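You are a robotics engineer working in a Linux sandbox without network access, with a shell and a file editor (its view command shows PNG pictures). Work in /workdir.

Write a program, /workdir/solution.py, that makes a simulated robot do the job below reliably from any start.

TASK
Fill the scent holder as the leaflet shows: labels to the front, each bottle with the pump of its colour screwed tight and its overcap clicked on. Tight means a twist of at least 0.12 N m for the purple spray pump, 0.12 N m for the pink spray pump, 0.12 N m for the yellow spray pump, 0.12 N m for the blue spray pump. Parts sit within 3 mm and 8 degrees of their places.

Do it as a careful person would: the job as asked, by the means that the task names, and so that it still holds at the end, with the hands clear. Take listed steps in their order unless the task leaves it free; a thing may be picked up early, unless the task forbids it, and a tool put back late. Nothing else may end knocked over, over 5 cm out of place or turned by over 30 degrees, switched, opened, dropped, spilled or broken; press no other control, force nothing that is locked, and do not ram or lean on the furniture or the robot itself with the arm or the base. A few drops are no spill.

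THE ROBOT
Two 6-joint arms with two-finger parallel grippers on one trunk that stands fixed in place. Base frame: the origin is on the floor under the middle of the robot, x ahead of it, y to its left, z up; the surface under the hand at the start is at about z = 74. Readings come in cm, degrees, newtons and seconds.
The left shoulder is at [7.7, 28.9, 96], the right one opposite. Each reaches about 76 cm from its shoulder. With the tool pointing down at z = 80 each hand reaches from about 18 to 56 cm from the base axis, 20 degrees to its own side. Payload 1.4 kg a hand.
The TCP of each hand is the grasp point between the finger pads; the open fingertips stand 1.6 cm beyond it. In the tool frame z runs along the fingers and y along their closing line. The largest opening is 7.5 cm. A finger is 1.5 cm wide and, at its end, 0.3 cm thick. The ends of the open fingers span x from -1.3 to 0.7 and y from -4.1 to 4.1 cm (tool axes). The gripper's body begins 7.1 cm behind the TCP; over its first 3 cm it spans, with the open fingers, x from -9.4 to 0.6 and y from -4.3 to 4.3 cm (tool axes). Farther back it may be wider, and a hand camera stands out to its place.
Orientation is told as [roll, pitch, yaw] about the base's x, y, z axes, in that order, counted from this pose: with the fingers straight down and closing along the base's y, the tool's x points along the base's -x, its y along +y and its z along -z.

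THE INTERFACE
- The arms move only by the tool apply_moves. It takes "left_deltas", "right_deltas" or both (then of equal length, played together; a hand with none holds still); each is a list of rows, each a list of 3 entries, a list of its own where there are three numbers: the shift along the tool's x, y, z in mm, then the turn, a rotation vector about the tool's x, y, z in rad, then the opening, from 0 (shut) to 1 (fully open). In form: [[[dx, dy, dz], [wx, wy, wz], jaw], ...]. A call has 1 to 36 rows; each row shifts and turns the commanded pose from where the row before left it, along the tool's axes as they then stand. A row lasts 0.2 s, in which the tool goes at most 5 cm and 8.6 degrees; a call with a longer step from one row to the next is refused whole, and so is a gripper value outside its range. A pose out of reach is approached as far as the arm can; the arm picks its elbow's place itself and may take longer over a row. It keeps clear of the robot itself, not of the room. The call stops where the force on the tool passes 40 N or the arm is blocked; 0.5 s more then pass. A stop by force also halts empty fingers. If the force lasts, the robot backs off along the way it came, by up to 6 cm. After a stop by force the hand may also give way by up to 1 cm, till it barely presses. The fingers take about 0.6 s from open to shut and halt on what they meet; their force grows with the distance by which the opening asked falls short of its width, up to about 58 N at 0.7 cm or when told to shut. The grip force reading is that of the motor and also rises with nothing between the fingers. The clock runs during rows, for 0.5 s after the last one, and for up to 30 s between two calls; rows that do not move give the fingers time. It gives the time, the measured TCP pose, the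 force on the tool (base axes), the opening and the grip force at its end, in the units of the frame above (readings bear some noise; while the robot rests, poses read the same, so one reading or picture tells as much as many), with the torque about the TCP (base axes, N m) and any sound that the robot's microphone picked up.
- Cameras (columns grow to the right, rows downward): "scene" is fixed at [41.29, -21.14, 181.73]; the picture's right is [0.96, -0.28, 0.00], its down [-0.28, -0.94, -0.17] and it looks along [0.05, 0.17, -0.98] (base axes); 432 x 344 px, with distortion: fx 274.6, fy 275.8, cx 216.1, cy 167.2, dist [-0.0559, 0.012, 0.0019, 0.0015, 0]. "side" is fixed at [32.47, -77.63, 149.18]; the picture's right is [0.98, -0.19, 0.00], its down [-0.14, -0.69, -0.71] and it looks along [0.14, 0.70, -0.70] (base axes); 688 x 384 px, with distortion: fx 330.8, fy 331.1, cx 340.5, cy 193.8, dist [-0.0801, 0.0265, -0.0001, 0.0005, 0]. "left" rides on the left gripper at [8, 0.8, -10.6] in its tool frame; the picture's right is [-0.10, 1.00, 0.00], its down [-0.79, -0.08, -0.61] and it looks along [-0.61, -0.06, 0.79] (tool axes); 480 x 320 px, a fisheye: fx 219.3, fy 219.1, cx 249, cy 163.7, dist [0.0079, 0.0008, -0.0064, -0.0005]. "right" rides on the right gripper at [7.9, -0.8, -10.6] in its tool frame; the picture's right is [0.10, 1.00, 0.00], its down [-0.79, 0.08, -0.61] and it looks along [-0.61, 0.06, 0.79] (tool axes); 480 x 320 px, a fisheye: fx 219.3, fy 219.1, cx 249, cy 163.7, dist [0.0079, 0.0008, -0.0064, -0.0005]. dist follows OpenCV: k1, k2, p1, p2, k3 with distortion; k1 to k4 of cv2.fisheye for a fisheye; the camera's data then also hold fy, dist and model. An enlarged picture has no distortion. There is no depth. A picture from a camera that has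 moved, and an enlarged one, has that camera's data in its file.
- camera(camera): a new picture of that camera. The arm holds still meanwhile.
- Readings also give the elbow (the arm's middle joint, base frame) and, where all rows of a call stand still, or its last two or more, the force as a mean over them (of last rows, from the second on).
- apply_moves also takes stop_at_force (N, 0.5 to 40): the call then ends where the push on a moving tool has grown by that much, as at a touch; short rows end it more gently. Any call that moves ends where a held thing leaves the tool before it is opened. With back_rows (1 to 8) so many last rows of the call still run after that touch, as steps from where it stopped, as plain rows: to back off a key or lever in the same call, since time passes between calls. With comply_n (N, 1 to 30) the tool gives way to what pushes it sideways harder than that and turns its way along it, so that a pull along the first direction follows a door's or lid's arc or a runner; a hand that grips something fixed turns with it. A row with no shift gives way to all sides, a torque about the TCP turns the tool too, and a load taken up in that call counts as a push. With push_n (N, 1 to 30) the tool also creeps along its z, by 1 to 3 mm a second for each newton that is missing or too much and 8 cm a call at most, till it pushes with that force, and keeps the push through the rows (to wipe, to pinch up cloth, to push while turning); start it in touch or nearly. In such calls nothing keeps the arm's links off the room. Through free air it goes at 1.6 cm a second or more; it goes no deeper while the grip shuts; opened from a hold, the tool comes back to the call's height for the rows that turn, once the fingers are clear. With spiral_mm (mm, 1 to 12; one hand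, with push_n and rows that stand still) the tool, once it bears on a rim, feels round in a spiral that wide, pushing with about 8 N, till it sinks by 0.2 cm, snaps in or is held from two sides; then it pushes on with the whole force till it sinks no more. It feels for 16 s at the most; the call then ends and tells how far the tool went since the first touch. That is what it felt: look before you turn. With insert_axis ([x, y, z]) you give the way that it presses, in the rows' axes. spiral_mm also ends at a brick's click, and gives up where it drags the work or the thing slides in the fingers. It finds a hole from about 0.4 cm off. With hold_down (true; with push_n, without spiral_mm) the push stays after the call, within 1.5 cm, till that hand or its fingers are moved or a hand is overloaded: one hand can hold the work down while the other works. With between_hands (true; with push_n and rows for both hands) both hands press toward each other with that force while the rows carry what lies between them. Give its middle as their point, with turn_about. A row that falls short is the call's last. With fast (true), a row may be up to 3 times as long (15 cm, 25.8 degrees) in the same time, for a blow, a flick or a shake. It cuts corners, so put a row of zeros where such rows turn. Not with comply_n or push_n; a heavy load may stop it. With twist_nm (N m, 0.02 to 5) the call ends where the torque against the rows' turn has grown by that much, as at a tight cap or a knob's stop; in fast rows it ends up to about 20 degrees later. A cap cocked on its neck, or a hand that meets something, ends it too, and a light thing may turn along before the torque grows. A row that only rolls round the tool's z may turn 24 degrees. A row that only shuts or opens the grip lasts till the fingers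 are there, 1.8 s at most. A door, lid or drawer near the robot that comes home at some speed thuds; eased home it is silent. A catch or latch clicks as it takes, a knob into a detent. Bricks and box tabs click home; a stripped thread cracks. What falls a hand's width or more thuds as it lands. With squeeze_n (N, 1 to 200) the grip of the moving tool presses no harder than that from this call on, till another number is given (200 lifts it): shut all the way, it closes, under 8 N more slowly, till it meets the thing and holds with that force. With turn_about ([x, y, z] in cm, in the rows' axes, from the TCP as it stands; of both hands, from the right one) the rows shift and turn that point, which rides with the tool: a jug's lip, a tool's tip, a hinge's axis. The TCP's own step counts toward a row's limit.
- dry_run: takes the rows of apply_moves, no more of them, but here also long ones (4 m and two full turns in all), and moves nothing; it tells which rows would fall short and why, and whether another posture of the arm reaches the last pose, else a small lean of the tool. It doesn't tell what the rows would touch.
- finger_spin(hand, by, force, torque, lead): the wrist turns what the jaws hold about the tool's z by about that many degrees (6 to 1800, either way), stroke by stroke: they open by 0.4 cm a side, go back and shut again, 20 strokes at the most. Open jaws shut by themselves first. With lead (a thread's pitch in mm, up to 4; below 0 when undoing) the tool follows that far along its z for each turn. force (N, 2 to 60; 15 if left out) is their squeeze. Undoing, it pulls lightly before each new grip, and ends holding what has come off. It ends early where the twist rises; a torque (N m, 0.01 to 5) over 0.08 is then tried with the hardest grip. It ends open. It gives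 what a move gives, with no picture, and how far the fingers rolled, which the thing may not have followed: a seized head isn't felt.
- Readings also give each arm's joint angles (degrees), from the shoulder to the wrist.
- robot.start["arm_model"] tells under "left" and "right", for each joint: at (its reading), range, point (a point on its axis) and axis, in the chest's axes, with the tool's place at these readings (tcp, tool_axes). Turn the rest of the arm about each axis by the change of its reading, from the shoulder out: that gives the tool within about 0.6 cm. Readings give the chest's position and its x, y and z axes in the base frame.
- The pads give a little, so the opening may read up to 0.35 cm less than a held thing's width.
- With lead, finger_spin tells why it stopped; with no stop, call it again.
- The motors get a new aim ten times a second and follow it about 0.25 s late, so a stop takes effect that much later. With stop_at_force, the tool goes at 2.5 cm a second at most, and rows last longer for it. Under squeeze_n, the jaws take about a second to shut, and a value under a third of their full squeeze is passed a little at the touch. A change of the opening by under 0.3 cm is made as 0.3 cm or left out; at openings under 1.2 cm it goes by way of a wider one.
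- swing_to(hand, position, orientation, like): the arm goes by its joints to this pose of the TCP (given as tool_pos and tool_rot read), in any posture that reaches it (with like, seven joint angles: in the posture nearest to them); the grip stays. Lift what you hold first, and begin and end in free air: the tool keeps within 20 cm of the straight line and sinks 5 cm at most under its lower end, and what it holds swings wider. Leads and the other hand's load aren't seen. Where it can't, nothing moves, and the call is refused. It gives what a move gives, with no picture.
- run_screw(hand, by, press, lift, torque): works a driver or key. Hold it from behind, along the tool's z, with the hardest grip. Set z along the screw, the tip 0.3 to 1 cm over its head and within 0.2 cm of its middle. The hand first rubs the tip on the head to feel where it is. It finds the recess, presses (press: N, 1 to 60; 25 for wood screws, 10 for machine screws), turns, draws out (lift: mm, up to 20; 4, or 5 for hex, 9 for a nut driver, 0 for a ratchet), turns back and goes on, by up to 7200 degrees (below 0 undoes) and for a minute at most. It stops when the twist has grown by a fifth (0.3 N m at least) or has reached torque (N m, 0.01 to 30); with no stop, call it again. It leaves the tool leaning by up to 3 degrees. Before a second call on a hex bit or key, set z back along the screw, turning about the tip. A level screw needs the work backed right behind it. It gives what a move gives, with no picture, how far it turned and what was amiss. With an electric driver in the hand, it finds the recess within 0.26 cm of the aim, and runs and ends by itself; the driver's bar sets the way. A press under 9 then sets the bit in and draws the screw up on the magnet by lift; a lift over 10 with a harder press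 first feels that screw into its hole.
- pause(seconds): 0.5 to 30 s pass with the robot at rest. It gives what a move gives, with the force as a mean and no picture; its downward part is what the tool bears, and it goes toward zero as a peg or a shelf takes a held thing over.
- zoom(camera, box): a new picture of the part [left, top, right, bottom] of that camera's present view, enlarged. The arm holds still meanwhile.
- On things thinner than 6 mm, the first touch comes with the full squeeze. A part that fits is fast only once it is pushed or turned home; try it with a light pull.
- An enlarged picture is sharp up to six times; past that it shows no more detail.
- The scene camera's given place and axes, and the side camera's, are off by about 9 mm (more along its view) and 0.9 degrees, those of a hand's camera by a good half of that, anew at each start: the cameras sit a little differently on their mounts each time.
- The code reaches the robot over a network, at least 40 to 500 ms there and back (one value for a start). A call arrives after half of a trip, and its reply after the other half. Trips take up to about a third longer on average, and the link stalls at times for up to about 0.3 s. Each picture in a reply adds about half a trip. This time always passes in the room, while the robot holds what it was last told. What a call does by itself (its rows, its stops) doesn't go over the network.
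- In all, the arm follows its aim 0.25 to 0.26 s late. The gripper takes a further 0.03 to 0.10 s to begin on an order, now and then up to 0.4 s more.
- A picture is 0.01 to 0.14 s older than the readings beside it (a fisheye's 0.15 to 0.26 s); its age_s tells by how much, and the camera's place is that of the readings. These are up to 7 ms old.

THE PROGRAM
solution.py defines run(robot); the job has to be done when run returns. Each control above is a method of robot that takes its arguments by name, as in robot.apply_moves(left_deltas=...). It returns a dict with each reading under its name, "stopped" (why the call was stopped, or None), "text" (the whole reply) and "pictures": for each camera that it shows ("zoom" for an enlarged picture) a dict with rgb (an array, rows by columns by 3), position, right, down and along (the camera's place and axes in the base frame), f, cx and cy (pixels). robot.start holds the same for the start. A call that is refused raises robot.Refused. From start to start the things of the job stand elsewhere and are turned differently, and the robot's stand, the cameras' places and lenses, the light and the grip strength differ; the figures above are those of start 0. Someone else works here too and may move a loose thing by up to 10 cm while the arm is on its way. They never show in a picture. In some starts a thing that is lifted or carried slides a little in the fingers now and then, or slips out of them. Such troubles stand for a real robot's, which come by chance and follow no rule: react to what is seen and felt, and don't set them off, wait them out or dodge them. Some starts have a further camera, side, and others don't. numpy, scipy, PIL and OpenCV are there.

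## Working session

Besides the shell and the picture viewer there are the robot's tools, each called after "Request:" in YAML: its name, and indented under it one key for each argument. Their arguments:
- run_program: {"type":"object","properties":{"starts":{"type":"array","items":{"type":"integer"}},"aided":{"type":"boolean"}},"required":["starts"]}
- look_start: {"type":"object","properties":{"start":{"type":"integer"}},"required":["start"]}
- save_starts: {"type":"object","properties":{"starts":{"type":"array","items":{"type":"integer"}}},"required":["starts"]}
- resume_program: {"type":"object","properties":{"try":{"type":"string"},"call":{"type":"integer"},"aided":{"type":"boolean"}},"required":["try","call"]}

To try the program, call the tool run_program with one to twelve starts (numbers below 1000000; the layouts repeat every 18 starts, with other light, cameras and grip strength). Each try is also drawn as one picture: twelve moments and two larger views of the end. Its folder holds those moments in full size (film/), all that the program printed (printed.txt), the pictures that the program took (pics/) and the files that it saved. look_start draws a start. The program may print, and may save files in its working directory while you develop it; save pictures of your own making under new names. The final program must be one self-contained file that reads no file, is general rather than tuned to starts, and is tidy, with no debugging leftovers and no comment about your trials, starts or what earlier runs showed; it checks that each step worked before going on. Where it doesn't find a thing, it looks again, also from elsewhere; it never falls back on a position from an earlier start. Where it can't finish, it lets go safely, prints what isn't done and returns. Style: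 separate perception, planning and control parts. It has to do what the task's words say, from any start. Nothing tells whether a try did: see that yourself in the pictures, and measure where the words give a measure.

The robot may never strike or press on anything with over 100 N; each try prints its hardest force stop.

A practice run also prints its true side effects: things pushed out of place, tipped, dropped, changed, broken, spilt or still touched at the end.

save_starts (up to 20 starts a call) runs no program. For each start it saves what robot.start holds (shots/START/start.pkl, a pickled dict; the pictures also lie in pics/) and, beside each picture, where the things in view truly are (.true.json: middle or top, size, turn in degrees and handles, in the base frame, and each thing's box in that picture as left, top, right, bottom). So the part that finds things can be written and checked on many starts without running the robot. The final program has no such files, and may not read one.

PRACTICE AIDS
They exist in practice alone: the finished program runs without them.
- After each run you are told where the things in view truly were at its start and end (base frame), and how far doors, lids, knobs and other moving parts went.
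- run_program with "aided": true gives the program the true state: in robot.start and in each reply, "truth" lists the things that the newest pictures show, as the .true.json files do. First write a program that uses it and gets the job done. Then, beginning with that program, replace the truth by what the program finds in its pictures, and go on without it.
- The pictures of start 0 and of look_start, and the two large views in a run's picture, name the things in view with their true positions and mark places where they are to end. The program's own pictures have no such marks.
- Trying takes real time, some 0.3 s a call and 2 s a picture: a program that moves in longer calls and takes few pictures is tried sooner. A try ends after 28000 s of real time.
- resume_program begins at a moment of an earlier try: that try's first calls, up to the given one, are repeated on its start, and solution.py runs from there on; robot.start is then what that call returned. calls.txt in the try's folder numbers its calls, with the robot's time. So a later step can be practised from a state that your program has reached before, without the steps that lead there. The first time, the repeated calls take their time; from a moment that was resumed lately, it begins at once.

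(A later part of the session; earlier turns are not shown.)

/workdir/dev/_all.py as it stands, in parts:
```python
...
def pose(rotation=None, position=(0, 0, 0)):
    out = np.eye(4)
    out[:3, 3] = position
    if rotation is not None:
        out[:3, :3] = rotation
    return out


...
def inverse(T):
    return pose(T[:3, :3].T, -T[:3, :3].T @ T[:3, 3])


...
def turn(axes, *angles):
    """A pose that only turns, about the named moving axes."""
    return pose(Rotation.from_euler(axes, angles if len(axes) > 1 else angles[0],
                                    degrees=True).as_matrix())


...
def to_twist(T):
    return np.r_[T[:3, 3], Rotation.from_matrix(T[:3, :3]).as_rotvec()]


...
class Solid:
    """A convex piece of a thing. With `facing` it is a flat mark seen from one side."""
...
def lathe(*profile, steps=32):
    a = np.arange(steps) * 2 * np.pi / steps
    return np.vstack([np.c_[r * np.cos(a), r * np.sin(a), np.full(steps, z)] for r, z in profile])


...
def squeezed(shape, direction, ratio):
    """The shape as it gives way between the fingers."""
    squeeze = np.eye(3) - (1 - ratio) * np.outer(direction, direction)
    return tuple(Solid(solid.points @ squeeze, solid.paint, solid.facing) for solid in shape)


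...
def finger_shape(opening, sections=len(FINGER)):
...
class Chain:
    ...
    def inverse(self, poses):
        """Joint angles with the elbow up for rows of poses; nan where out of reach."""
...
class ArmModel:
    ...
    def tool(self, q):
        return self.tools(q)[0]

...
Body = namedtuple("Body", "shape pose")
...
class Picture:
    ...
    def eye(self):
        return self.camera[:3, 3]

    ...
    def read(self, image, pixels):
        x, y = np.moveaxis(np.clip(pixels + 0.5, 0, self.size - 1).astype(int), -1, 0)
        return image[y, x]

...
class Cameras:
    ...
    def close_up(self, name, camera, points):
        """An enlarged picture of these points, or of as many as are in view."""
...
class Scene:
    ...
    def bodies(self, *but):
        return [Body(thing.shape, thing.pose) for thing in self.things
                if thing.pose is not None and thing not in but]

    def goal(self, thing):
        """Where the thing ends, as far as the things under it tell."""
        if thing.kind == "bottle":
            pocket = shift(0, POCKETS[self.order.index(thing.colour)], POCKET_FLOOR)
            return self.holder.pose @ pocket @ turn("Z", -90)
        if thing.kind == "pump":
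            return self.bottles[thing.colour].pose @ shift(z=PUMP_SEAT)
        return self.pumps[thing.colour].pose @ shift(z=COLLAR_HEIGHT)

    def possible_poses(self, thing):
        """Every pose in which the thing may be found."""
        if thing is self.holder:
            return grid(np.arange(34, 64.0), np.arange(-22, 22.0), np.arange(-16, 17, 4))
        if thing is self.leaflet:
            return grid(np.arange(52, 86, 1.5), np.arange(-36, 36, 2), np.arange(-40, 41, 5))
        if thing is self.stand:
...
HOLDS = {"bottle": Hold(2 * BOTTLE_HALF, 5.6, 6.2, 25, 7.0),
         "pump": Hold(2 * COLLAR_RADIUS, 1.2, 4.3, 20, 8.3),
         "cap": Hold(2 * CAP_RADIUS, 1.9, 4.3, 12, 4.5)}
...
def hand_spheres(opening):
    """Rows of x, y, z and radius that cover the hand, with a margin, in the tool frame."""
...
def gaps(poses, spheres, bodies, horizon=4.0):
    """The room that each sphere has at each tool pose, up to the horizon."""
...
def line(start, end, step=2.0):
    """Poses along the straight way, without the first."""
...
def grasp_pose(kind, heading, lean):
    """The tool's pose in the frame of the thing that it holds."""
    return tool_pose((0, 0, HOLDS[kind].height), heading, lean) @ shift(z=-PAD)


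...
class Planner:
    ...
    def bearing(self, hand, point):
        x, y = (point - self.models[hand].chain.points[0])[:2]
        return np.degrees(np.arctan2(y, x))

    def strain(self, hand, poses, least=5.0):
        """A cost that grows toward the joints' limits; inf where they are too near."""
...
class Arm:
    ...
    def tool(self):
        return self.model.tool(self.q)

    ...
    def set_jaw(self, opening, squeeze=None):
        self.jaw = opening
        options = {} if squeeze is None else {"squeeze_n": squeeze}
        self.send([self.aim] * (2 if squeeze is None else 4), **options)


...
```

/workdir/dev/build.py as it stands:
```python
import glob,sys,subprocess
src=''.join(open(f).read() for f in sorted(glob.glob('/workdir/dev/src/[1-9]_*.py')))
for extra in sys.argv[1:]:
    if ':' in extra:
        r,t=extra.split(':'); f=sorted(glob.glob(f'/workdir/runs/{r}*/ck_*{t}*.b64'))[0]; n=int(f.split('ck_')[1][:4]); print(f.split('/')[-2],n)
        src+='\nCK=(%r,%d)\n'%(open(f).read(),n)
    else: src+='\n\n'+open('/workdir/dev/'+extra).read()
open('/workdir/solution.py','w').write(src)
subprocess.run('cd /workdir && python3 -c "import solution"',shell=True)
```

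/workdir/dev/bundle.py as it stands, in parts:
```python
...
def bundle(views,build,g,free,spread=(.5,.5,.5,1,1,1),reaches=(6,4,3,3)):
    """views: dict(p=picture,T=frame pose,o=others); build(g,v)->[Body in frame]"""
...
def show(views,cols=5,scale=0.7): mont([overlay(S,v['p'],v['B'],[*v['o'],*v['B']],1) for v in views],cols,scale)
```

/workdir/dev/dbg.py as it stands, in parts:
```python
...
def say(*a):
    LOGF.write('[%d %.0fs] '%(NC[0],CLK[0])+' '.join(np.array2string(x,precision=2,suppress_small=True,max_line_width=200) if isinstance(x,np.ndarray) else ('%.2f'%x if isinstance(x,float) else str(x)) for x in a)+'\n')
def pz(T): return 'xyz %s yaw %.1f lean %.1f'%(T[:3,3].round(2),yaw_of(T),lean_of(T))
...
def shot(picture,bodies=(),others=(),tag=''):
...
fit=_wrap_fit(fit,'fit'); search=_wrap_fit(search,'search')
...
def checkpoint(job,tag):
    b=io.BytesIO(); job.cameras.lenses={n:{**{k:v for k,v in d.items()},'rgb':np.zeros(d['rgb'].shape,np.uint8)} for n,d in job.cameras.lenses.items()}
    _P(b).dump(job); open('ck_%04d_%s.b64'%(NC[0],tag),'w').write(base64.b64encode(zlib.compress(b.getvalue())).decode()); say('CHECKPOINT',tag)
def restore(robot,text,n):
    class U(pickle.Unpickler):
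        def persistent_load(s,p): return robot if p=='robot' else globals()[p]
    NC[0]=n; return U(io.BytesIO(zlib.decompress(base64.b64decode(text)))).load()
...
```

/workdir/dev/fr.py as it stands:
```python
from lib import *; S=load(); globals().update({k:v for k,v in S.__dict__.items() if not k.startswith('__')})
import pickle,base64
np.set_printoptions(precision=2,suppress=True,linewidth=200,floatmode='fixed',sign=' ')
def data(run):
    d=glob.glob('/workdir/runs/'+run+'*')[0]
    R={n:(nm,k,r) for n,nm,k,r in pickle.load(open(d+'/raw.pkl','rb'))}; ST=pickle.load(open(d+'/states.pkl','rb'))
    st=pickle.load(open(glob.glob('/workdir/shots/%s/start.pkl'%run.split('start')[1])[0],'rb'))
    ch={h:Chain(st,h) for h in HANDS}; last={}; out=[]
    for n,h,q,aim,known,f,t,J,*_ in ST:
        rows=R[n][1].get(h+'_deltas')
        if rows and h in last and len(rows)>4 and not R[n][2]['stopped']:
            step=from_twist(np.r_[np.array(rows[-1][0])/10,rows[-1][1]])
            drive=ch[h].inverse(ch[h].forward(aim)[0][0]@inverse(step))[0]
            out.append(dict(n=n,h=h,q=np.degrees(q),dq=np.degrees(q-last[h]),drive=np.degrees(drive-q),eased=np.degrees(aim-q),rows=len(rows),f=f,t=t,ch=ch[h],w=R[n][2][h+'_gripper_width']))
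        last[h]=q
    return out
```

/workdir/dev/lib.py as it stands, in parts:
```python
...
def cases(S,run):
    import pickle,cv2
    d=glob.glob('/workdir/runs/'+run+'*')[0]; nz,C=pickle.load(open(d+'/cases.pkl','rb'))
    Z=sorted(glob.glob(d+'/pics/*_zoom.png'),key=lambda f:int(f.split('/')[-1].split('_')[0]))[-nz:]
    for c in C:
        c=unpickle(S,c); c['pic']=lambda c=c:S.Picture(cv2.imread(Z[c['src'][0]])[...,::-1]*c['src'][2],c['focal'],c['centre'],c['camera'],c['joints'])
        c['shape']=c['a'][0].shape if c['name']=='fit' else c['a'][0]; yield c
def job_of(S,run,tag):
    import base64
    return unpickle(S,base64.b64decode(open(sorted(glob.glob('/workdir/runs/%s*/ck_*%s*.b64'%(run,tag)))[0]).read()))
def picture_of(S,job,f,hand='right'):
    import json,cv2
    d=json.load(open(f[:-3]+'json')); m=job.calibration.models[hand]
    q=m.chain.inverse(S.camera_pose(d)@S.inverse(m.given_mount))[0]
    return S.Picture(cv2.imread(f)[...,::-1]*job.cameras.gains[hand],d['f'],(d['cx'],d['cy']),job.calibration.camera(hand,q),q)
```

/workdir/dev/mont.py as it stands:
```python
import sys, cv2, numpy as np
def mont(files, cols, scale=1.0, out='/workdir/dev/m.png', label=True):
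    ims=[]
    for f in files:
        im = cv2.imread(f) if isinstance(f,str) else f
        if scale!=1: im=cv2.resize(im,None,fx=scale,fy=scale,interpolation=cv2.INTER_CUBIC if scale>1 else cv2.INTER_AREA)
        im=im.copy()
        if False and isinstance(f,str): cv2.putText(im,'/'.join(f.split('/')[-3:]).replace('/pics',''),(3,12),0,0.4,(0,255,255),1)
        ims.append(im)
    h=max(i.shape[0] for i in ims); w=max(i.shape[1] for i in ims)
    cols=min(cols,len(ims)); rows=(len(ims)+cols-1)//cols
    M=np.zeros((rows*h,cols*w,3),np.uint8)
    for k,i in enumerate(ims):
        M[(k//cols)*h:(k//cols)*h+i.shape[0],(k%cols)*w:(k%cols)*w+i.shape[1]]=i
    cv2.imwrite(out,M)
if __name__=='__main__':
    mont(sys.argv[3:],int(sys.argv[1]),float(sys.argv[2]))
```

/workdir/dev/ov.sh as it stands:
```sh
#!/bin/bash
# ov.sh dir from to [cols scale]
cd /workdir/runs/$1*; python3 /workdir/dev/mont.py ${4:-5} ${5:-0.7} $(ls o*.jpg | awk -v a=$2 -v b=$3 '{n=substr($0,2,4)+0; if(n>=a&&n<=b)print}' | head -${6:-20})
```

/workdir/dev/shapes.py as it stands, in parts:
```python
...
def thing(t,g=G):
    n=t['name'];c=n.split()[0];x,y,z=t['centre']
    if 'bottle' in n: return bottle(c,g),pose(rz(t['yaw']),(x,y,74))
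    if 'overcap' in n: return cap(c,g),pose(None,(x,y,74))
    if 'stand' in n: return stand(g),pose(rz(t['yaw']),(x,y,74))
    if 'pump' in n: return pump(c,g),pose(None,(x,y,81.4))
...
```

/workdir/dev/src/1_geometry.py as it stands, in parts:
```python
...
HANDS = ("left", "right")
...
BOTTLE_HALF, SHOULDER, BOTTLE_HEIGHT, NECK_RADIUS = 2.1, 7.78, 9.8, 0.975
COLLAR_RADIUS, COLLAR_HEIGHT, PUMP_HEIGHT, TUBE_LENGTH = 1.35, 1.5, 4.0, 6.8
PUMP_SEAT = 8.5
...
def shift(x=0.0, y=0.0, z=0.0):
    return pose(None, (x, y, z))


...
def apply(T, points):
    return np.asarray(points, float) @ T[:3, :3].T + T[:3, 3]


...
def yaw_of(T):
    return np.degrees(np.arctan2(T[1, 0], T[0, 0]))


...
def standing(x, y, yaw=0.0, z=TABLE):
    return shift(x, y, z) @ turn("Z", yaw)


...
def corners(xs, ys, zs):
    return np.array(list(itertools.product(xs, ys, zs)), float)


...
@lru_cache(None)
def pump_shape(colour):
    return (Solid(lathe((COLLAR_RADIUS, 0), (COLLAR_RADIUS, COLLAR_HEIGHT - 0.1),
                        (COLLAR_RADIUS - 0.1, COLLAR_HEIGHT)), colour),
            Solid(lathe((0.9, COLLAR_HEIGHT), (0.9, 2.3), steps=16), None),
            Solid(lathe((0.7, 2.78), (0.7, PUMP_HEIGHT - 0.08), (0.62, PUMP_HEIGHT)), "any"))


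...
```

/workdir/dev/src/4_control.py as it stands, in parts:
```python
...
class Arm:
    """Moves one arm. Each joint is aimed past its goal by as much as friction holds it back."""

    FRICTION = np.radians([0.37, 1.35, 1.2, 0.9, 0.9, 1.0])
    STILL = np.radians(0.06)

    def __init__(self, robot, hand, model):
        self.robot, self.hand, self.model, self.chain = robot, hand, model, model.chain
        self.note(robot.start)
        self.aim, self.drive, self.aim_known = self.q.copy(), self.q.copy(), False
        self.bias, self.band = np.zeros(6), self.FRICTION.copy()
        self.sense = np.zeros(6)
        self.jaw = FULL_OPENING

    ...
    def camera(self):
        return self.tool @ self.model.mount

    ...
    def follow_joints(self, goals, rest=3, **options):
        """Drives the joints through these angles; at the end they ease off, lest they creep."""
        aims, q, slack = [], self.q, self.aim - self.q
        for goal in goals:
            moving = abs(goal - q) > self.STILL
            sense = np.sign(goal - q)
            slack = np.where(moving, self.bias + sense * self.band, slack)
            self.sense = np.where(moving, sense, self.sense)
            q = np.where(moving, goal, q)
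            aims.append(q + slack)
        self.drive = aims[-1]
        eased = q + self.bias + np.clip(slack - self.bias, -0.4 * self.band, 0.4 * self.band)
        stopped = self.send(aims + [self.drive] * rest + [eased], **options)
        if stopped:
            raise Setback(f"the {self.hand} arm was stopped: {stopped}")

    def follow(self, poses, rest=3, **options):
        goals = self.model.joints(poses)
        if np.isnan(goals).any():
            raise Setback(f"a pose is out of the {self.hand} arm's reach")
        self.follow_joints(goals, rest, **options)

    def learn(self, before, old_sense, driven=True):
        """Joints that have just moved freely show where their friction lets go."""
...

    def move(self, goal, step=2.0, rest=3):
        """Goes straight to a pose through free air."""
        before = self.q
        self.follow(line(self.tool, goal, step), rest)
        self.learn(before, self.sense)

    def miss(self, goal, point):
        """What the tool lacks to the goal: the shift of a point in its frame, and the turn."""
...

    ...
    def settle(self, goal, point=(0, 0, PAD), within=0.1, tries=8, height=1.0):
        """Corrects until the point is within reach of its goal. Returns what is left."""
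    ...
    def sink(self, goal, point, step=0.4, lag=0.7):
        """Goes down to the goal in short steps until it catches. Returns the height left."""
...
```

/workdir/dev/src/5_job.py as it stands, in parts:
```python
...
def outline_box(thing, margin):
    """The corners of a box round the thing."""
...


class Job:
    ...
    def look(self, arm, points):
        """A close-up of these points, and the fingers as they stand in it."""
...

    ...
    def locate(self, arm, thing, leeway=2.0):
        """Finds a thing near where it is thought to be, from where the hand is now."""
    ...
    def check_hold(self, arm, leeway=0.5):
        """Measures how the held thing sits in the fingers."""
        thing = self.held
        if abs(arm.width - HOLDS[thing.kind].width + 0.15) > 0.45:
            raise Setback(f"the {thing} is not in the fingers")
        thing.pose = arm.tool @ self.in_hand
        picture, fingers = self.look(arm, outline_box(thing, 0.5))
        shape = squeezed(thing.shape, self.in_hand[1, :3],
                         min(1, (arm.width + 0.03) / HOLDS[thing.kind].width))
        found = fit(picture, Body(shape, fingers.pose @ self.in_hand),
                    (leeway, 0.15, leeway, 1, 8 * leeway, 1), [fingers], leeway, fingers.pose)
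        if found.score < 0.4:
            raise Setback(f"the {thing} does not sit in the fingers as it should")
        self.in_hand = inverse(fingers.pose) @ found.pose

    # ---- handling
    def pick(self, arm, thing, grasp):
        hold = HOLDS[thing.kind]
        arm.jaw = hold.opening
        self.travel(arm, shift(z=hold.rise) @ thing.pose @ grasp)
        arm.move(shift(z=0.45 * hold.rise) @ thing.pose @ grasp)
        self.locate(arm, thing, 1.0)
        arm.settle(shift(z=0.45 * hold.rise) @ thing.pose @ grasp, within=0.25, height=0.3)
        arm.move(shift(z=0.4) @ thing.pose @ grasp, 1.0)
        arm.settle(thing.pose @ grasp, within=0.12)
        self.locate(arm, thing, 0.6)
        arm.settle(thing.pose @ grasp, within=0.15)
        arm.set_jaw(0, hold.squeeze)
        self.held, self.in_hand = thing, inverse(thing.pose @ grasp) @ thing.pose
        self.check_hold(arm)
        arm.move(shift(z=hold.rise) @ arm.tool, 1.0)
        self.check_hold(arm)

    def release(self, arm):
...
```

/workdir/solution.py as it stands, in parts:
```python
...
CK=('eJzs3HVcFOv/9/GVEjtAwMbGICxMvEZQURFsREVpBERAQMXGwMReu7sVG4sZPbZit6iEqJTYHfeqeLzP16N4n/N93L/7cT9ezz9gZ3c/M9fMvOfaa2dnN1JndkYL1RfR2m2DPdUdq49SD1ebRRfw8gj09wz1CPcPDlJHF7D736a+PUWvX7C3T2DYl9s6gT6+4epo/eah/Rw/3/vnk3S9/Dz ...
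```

```bash
cd /workdir/dev && cat > t20.py <<'EOF'
exec(open('bundle.py').read())
job=job_of(S,'023_start1','above'); m=job.calibration.models['right']
def build(g,v):
    sh=(Solid(lathe((g['R'],0),(g['R'],g['H']-.1),(g['R']-.1,g['H'])),'purple'),
        Solid(lathe((g['rm'],g['H']),(g['rm'],g['hm']),steps=24),'any'),
        Solid(lathe((g['rh'],g['h0']),(g['rh'],g['h1']-.08),(g['rh']-.08,g['h1'])),'any'))
    if v['held']:
        sh=squeezed(sh[:1],job.in_hand[1,:3],1-g['sq']/10)+squeezed(sh[1:],job.in_hand[1,:3],1-g['sq2']/10)
        sh+=(Solid(lathe((g['rc'],0),(g['rc'],g['c0']),(g['rt'],g['c1']),steps=24),'any'),Solid(lathe((g['rt'],0),(g['rt'],-g['L']),steps=24),'any'))
    return [Body(sh,np.eye(4))]
views=[]
for c in cases(S,'023_start1'):
    p=c['pic'](); held=c['name']=='fit'
    views.append(dict(p=p,T=c['r'].pose,o=[Body(finger_shape(2.55 if held else 4.3 if c['n']>278 else 6.2),m.tool(p.joints))],held=held and c['n']>295))
    if c['n']==294: views.pop()
for n in (343,349):
    p=picture_of(S,job,'../runs/023_start1/pics/%d_zoom.png'%n); T=m.tool(p.joints)
    views.append(dict(p=p,T=T@job.in_hand,o=[Body(finger_shape(2.55),T)],held=True))
g=dict(R=1.35,H=1.5,rm=.9,hm=2.3,rh=.7,h0=2.78,h1=4.,sq=.3,sq2=0,rc=.45,c0=-.4,c1=-1.,rt=.2,L=6.8)
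g=bundle(views,build,g,[k for k in g if k not in ('R','L')],spread=(.5,.5,.5,3,3,3),reaches=(10,6,4,3,3))
show(views,4,0.85)
for v in views[3:]: print(to_twist(inverse(m.tool(v['p'].joints))@v['B'][0].pose@inverse(job.in_hand))*[1,1,1,57,57,57])
EOF
python3 - < t20.py
```

```text
[0.52  0.772 0.468 0.329 0.39  0.292 1.14 ]
[0.339 0.583 0.364 0.263 0.268 0.191 0.241]
[0.331 0.493 0.36  0.211 0.275 0.17  0.211]
[0.335 0.433 0.352 0.205 0.246 0.15  0.19 ]
[0.325 0.399 0.35  0.231 0.237 0.148 0.191]
H=1.570(0.015) rm=0.917(0.008) hm=2.338(0.019) rh=0.701(0.005) h0=2.779(0.021) h1=3.970(0.024) sq=-0.001(0.085) sq2=-0.039(0.082) rc=0.703(0.237) c0=-0.526(0.216) c1=-0.981(0.049) rt=0.200(0.005)
[ 0.027  0.001 -0.034  0.797 -1.184 -0.324]
[ 0.02   0.009 -0.039  0.725 -0.993 -0.249]
[ 0.007  0.002 -0.001  0.847 -0.847 -0.368]
[-0.019 -0.002  0.023  0.628 -0.356 -0.385]
```

View /workdir/dev/m.png

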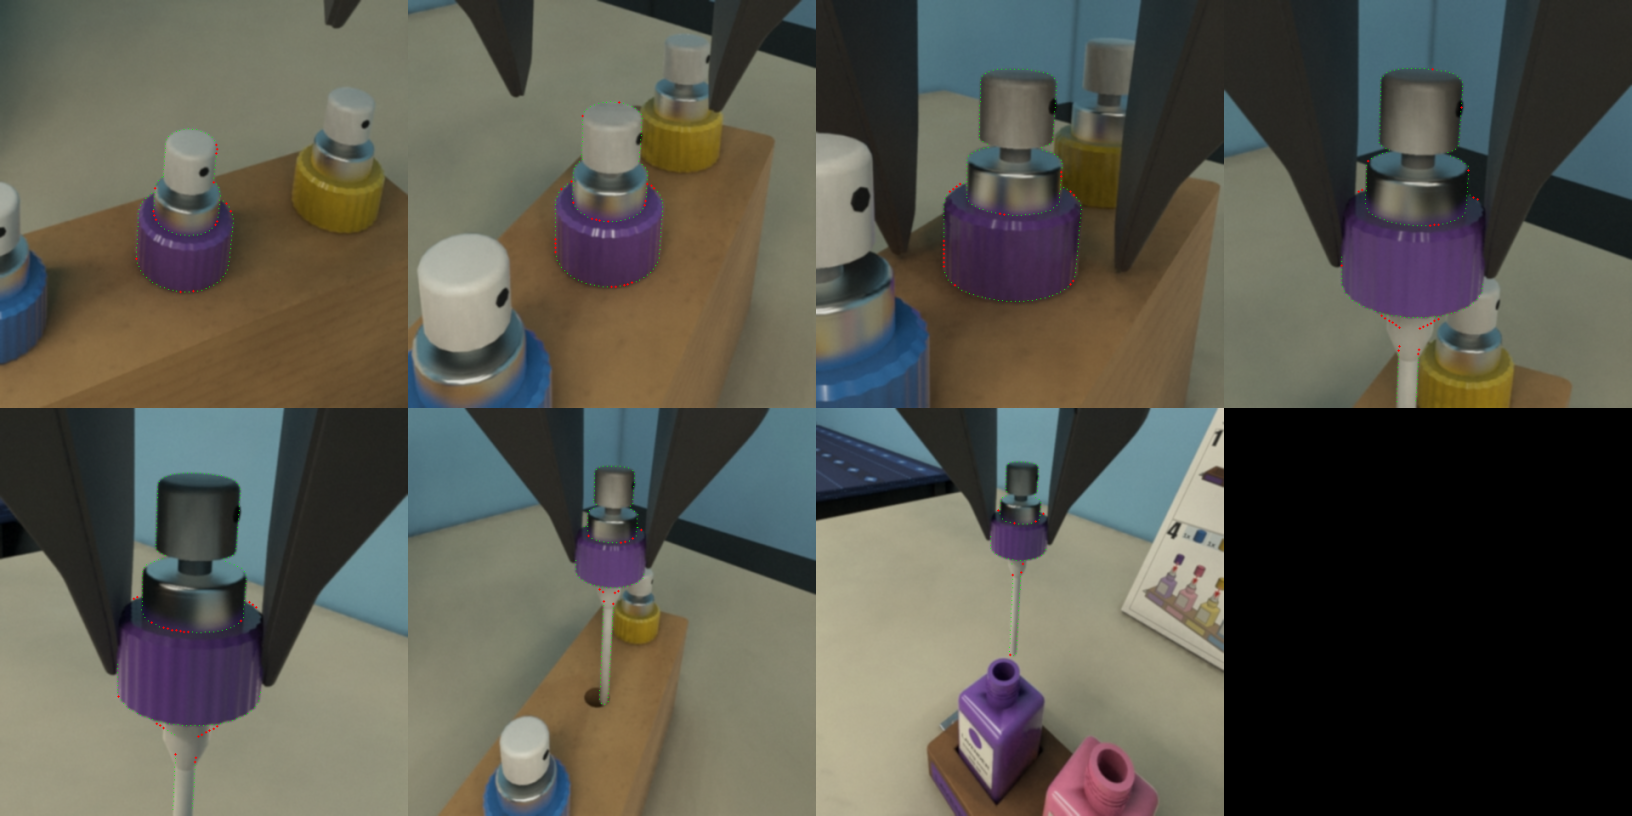

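```bash
cd /workdir/dev && python3 - <<'EOF'
def sub(f,a,b):
    s=open(f).read(); assert a in s,(f,a); open(f,'w').write(s.replace(a,b))
g='src/1_geometry.py'
sub(g,'= 1.35, 1.5, 4.0, 6.8','= 1.35, 1.57, 3.97, 6.8')
sub(g,'''def pump_shape(colour):
    return (Solid(lathe((COLLAR_RADIUS, 0), (COLLAR_RADIUS, COLLAR_HEIGHT - 0.1),
                        (COLLAR_RADIUS - 0.1, COLLAR_HEIGHT)), colour),
            Solid(lathe((0.9, COLLAR_HEIGHT), (0.9, 2.3), steps=16), None),
            Solid(lathe((0.7, 2.78), (0.7, PUMP_HEIGHT - 0.08), (0.62, PUMP_HEIGHT)), "any"))
''','''def pump_shape(colour, tube=False):
    shape = [Solid(lathe((COLLAR_RADIUS, 0), (COLLAR_RADIUS, COLLAR_HEIGHT - 0.1),
                         (COLLAR_RADIUS - 0.1, COLLAR_HEIGHT)), colour),
             Solid(lathe((0.92, COLLAR_HEIGHT), (0.92, 2.33), steps=16), None),
             Solid(lathe((0.7, 2.78), (0.7, PUMP_HEIGHT - 0.08), (0.62, PUMP_HEIGHT)), "any")]
    if tube:
        shape += [Solid(lathe((0.55, 0), (0.55, -0.6), (0.3, -1.5), steps=16), None),
                  Solid(lathe((0.2, 0), (0.2, -TUBE_LENGTH), steps=16), "any")]
    return tuple(shape)
''')
c='src/4_control.py'
sub(c,'[0.37, 1.35, 1.2, 0.9, 0.9, 1.0]','[0.45, 1.65, 1.1, 0.85, 0.85, 0.8]')
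sub(c,'''    STILL = np.radians(0.06)
''','''    STILL, PLAY = np.radians([0.06, 0.2])
''')
sub(c,'''        aims, q, slack = [], self.q, self.aim - self.q
        for goal''','''        goals = np.array(goals)
        for k in range(len(goals) - 2, -1, -1):
            goals[k] = np.clip(goals[k + 1], goals[k] - self.PLAY, goals[k] + self.PLAY)
        aims, q, slack = [], self.q, self.aim - self.q
        for goal''')
sub(c,'''    def move(self, goal, step=2.0, rest=3):
        """Goes straight to a pose through free air."""
        before = self.q
        self.follow(line(self.tool, goal, step), rest)
        self.learn(before, self.sense)
''','''    def move(self, goal, step=1.5, leg=10.0):
        """Goes straight to a pose through free air; each leg makes up for the one before."""
        for target in line(self.tool, goal, leg):
            before, old_sense = self.q, self.sense
            self.follow(line(self.tool, target, step))
            self.learn(before, old_sense)
''')
j='src/5_job.py'
sub(j,'''        arm.move(shift(z=hold.rise) @ arm.tool, 1.0)
        self.check_hold(arm)
''','''        arm.move(shift(z=hold.rise) @ arm.tool, 0.5, 2.2)
        self.check_hold(arm)
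''')
sub(j,'''        picture, fingers = self.look(arm, outline_box(thing, 0.5))
        shape = squeezed(thing.shape, self.in_hand[1, :3],
                         min(1, (arm.width + 0.03) / HOLDS[thing.kind].width))
        found = fit(picture, Body(shape, fingers.pose @ self.in_hand),
                    (leeway, 0.15, leeway, 1, 8 * leeway, 1), [fingers], leeway, fingers.pose)
''','''        if thing.kind == "pump":
            shape = pump_shape(thing.colour, tube=True)
        else:
            shape = squeezed(thing.shape, self.in_hand[1, :3],
                             min(1, (arm.width + 0.03) / HOLDS[thing.kind].width))
        picture, fingers = self.look(arm, outline_box(Body(shape, thing.pose), 0.5))
        others = [fingers, *self.scene.bodies(thing)] if thing.kind == "pump" else [fingers]
        found = fit(picture, Body(shape, fingers.pose @ self.in_hand),
                    (leeway, 0.15, leeway, 1, 8 * leeway, 1), others, leeway, fingers.pose)
''')
sub(j,'''        self.in_hand = inverse(fingers.pose) @ found.pose
''','''        self.in_hand, thing.pose = inverse(fingers.pose) @ found.pose, found.pose
''')
EOF
cat > x5.py <<'EOF'
def snap(job,arm,T,tag,box=((-2.5,2.5),(-2.5,2.5),(-2,5)),names=('side',)):
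    for name in (arm.hand,*names):
        if name in job.cameras.lenses:
            shot(job.cameras.close_up(name,arm.camera if name in HANDS else job.calibration.camera(name),apply(T,corners(*box))),tag=tag)
@guarded
def run(robot):
    job=restore(robot,*CK); sc=job.scene; p=job.held; arm=job.arms['right']; b=sc.bottles[p.colour]
    def sight():
        job.check_hold(arm); job.locate(arm,b,0.6)
        mouth=apply(b.pose,(0,0,BOTTLE_HEIGHT))
        return standing(mouth[0],mouth[1],yaw_of(p.pose),mouth[2])
    tool=lambda M,z: shift(z=z)@M@inverse(job.in_hand)
    M=sight(); tip=apply(job.in_hand,(0,0,-TUBE_LENGTH))
    arm.settle(tool(M,TUBE_LENGTH+0.8),tip,0.15)
    M=sight(); tip=apply(job.in_hand,(0,0,-TUBE_LENGTH))
    arm.settle(tool(M,TUBE_LENGTH+0.5),tip,0.12)
    say('sink',arm.sink(tool(M,TUBE_LENGTH-1.2),tip),arm.miss(tool(M,0),tip)[:3])
    arm.move(tool(M,1.8),0.5,1.5)
    M=sight(); foot=job.in_hand[:3,3]
    arm.settle(tool(M,0.4),foot,0.08,height=0.4)
    checkpoint(job,'collar'); snap(job,arm,M,'before')
    M=sight(); foot=job.in_hand[:3,3]; say('miss',arm.miss(tool(M,0),foot))
    arm.settle(tool(M,0.3),foot,0.08,height=0.4)
    h=arm.sink(tool(M,-1.6),foot,0.3,0.5); say('sunk',h-1.6,arm.miss(tool(M,0),foot),arm.force)
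    snap(job,arm,M,'sunk'); M=sight(); say(pz(inverse(b.pose)@p.pose))
    checkpoint(job,'sunk')
EOF
python3 build.py dbg.py x5.py 023_start1:above
```

```text
023_start1 306
```

Request:
resume_program:
  try: "023_start1"
  call: 306

```text
start 1: the program ran to its end; ended at 657 s after 40 calls; force stops 0; side effects: scent purple pump is still touched; picture: runs/024_start1/film.png
truly, at the start (base frame, cm): purple scent bottle middle [66.8, 29.3, 78.9], turned -93.0 degrees; pink scent bottle middle [40.2, 13.3, 78.9], turned -84.0 degrees; yellow scent bottle middle [40.2, 26.4, 78.9], turned -107.0 degrees; blue scent bottle middle [47.2, 16.7, 78.9], turned -72.0 degrees; purple spray pump middle [57.4, -42.5, 80.0], turned -71.0 degrees; purple overcap middle [39.3, -38.2, 75.5], turned -68.0 degrees; pink spray pump middle [53.8, -31.9, 80.0], turned -71.0 degrees; pink overcap middle [34.2, -41.7, 75.5], turned -66.0 degrees; yellow spray pump middle [59.2, -47.8, 80.0], turned -71.0 degrees; yellow overcap middle [43.5, -31.0, 75.5], turned 150.0 degrees; blue spray pump middle [55.6, -37.2, 80.0], turned -71.0 degrees; blue overcap middle [41.7, -44.2, 75.5], turned -90.0 degrees; pump stand middle [56.5, -39.8, 77.7], turned -71.0 degrees
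truly, at the end (base frame, cm): purple scent bottle middle [47.9, 4.8, 79.7], turned -90.0 degrees; pink scent bottle middle [48.1, -2.3, 79.7], turned -90.0 degrees; yellow scent bottle middle [48.1, -9.6, 79.7], turned -90.0 degrees; blue scent bottle middle [47.9, -16.7, 79.7], turned -89.0 degrees; purple spray pump middle [47.9, 4.8, 82.5], turned 24.0 degrees; purple overcap middle [39.3, -38.2, 75.5], turned -68.0 degrees; pink spray pump middle [53.8, -31.9, 80.0], turned -71.0 degrees; pink overcap middle [34.2, -41.7, 75.5], turned -66.0 degrees; yellow spray pump middle [59.2, -47.8, 80.0], turned -71.0 degrees; yellow overcap middle [43.5, -31.0, 75.5], turned 150.0 degrees; blue spray pump middle [55.6, -37.2, 80.0], turned -71.0 degrees; blue overcap middle [41.7, -44.2, 75.5], turned -90.0 degrees; leaflet middle [80.4, -14.6, 87.3], turned -94.0 degrees
```

```bash
cd /workdir/dev && cat ../runs/024_start1/log.txt; ./ov.sh 024_start1 0 999 5 0.62
```

```text
[307 0s]     fit purple 1.00 xyz [48.68  4.63 93.06] yaw -160.0 lean 1.0
[308 0s]     search purple 0.78 xyz [48.54  5.06 74.65] yaw -89.7 lean 0.4
[312 613s]     settle [-0.13  0.54 -1.05] -> [0.   0.05 0.03] 0.06 in 4
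[313 613s]     fit purple 1.00 xyz [48.54  5.05 91.98] yaw -160.1 lean 0.3
[314 613s]     search purple 0.77 xyz [48.51  5.09 74.67] yaw -89.9 lean 0.4
[318 620s]     settle [-0.    0.07 -0.24] -> [ 0.    0.01 -0.09] 0.09 in 4
[323 629s] sink -0.03 [-0.16 -0.17 -5.57]
[327 636s]     fit purple 1.00 xyz [48.54  4.94 86.42] yaw -159.7 lean 0.7
[328 636s]     search purple 0.74 xyz [48.58  4.95 74.62] yaw -89.9 lean 0.5
[332 643s]     settle [ 0.05 -0.01 -1.61] -> [-0.04 -0.01 -0.  ] 0.05 in 4
[332 643s] CHECKPOINT collar
[335 643s]     fit purple 0.96 xyz [48.64  4.96 84.79] yaw -159.7 lean 0.2
[336 643s]     search purple 0.70 xyz [48.61  4.93 74.68] yaw -89.7 lean 0.4
[336 643s] miss [-0.03 -0.04 -0.33 -0.   -0.    0.  ]
[336 643s]     settle [-0.03 -0.04 -0.03] -> [-0.03 -0.04 -0.03] 0.06 in 0
[342 655s] sunk -0.81 [-0.15 -0.16  0.81 -0.   -0.    0.  ] [2.3 2.6 4.9]
[345 655s]     fit purple 0.96 xyz [48.78  5.05 83.66] yaw -159.7 lean 0.5
[346 655s]     search purple 0.67 xyz [48.58  4.91 74.57] yaw -89.9 lean 0.4
[346 655s] xyz [-0.14  0.13  9.08] yaw -69.8 lean 0.7
[346 655s] CHECKPOINT sunk
[346 655s] END real 107 s
```

View /workdir/dev/m.png

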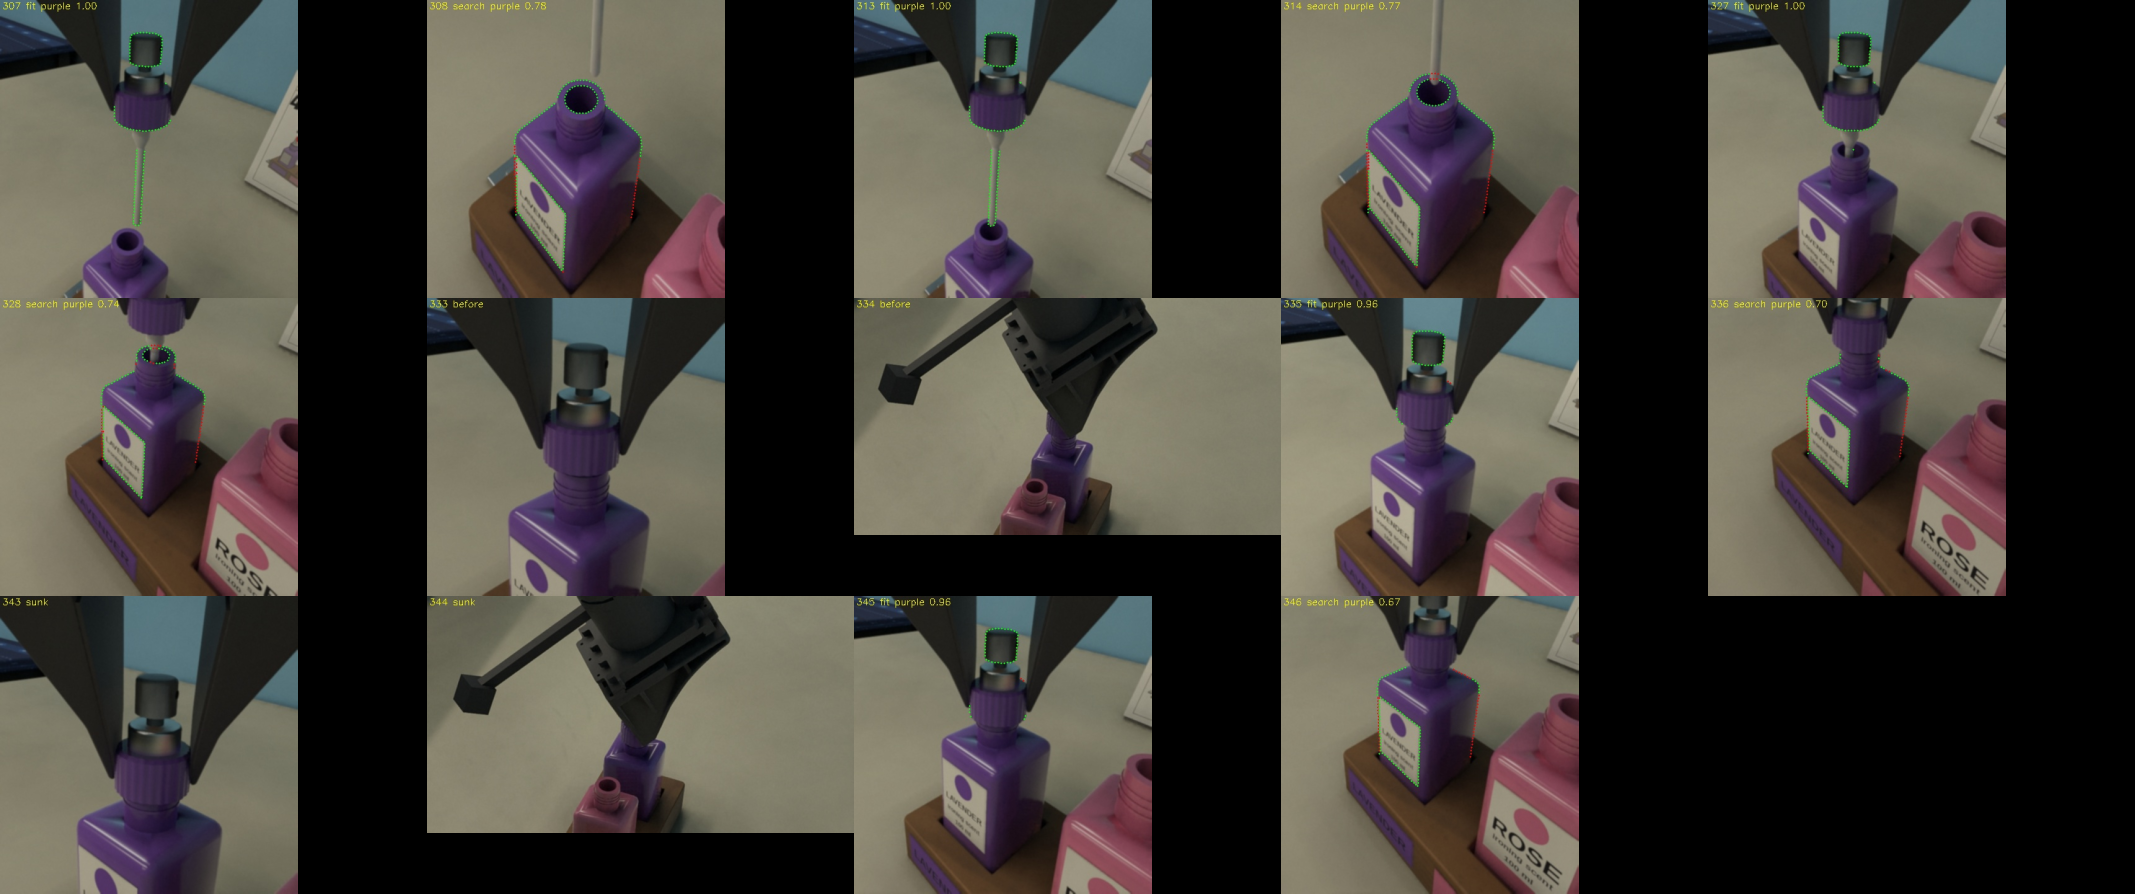

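```bash
cd /workdir/dev && cat > /tmp/t.py <<'EOF'
exec(open('fr.py').read())
job=job_of(S,'024_start1','sunk'); sc=job.scene
for c in sc.order: sc.pumps[c].pose=sc.goal(sc.pumps[c])
for c in sc.order:
  p=sc.pumps[c]
  for h in HANDS:
    print(c,h,round(job.planner.bearing(h,p.pose[:3,3])),end=': ')
    for lean in range(0,60,10):
        H=np.arange(-180,180,5); P=np.array([shift(*p.pose[:3,3])@grasp_pose('pump',a,lean) for a in H])
        ok=np.isfinite(job.planner.strain(h,P,8))&(gaps(P,hand_spheres(3.7),sc.bodies(p),1.).min(1)>0)
        print(lean,(H[ok].min(),H[ok].max(),ok.sum()*5) if ok.any() else '-',end=' | ')
    print()
EOF
python3 - < /tmp/t.py | sed 's/np.int64//g'
cat > x6.py <<'EOF'
def snap(job,arm,T,tag,box=((-2.5,2.5),(-2.5,2.5),(-2,5)),names=('side',)):
    for name in (arm.hand,*names):
        if name in job.cameras.lenses:
            shot(job.cameras.close_up(name,arm.camera if name in HANDS else job.calibration.camera(name),apply(T,corners(*box))),tag=tag)
def head(T): return np.degrees(np.arctan2(-T[0,1],T[1,1]))
@guarded
def run(robot):
    job=restore(robot,*CK); sc=job.scene; p=job.held; arm=job.arms['right']; b=sc.bottles[p.colour]
    axis=apply(b.pose,(0,0,9.05)); z=axis[2]
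    at=lambda h,z: shift(axis[0],axis[1],z)@turn('Z',h)@grasp_pose('pump',0,30)
    def arc(h0,h1,z,step=4):
        n=int(abs(h1-h0)/step)+1; return np.array([at(h,z) for h in np.linspace(h0,h1,n+1)[1:]])
    h=head(arm.tool); foot=job.in_hand[:3,3]
    for k in range(9):
        while h>1:
            h1=max(0,h-20); arm.follow(arc(h,h1,z-0.25)); h=h1
            say('turn',h,float(head(arm.tool)-h),arm.miss(at(h,z),foot)[:3],arm.force,np.array(arm.reading['right_ft_torque']),arm.width)
        arm.set_jaw(3.9); job.held=None; p.pose=shift(*axis[:2],z)
        job.locate(arm,b,0.6); job.locate(arm,p,0.6); say('REL',pz(inverse(b.pose)@p.pose)); z=p.pose[2,3]
        checkpoint(job,'s%d'%k)
        h=80; before=arm.q; arm.follow(arc(0,h,z,7)); arm.learn(before,arm.sense); arm.settle(at(h,z),within=0.15)
        arm.set_jaw(0,15)
EOF
python3 build.py dbg.py x6.py 024_start1:sunk
```

```text
purple left -30: 0 ((-145), (80), (80)) | 10 ((-140), (80), (225)) | 20 ((-120), (60), (185)) | 30 ((-120), (55), (180)) | 40 ((-115), (55), (175)) | 50 ((-110), (50), (165)) | 
purple right 39: 0 - | 10 - | 20 ((5), (75), (75)) | 30 ((-25), (100), (130)) | 40 ((-30), (110), (110)) | 50 ((-35), (110), (115)) | 
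pink left -37: 0 - | 10 - | 20 ((-100), (25), (130)) | 30 ((-110), (35), (150)) | 40 ((-110), (40), (155)) | 50 ((-110), (40), (155)) | 
pink right 33: 0 ((-80), (145), (30)) | 10 ((-30), (95), (130)) | 20 ((-45), (115), (165)) | 30 ((-50), (115), (170)) | 40 ((-45), (115), (130)) | 50 ((-45), (110), (125)) | 
yellow left -43: 0 - | 10 - | 20 - | 30 ((-85), (0), (90)) | 40 ((-75), (15), (95)) | 50 ((-70), (20), (95)) | 
yellow right 26: 0 ((-85), (140), (125)) | 10 ((-85), (135), (225)) | 20 ((-75), (125), (205)) | 30 ((-65), (115), (185)) | 40 ((-60), (115), (180)) | 50 ((-60), (110), (175)) | 
blue left -47: 0 - | 10 - | 20 - | 30 - | 40 ((-70), (-20), (55)) | 50 ((-70), (0), (75)) | 
blue right 18: 0 ((-95), (130), (230)) | 10 ((-90), (125), (220)) | 20 ((-85), (120), (210)) | 30 ((-80), (115), (200)) | 40 ((-70), (110), (185)) | 50 ((-70), (105), (180)) | 
024_start1 346
```

Request:
resume_program:
  try: "024_start1"
  call: 346

```text
start 1: the program ran to its end; ended at 844 s after 89 calls; force stops 0; side effects: scent purple pump is still touched; picture: runs/025_start1/film.png
truly, at the start (base frame, cm): purple scent bottle middle [66.8, 29.3, 78.9], turned -93.0 degrees; pink scent bottle middle [40.2, 13.3, 78.9], turned -84.0 degrees; yellow scent bottle middle [40.2, 26.4, 78.9], turned -107.0 degrees; blue scent bottle middle [47.2, 16.7, 78.9], turned -72.0 degrees; purple spray pump middle [57.4, -42.5, 80.0], turned -71.0 degrees; purple overcap middle [39.3, -38.2, 75.5], turned -68.0 degrees; pink spray pump middle [53.8, -31.9, 80.0], turned -71.0 degrees; pink overcap middle [34.2, -41.7, 75.5], turned -66.0 degrees; yellow spray pump middle [59.2, -47.8, 80.0], turned -71.0 degrees; yellow overcap middle [43.5, -31.0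, 75.5], turned 150.0 degrees; blue spray pump middle [55.6, -37.2, 80.0], turned -71.0 degrees; blue overcap middle [41.7, -44.2, 75.5], turned -90.0 degrees; pump stand middle [56.5, -39.8, 77.7], turned -71.0 degrees
truly, at the end (base frame, cm): purple scent bottle middle [48.0, 4.8, 79.7], turned -93.0 degrees; pink scent bottle middle [48.1, -2.3, 79.7], turned -90.0 degrees; yellow scent bottle middle [48.1, -9.6, 79.7], turned -90.0 degrees; blue scent bottle middle [47.9, -16.7, 79.7], turned -89.0 degrees; purple spray pump middle [47.9, 4.8, 82.0], turned 76.0 degrees; purple overcap middle [39.3, -38.2, 75.5], turned -68.0 degrees; pink spray pump middle [53.8, -31.9, 80.0], turned -71.0 degrees; pink overcap middle [34.2, -41.7, 75.5], turned -66.0 degrees; yellow spray pump middle [59.2, -47.8, 80.0], turned -71.0 degrees; yellow overcap middle [43.5, -31.0, 75.5], turned 150.0 degrees; blue spray pump middle [55.6, -37.2, 80.0], turned -71.0 degrees; blue overcap middle [41.7, -44.2, 75.5], turned -90.0 degrees; leaflet middle [80.4, -14.6, 87.3], turned -94.0 degrees
```

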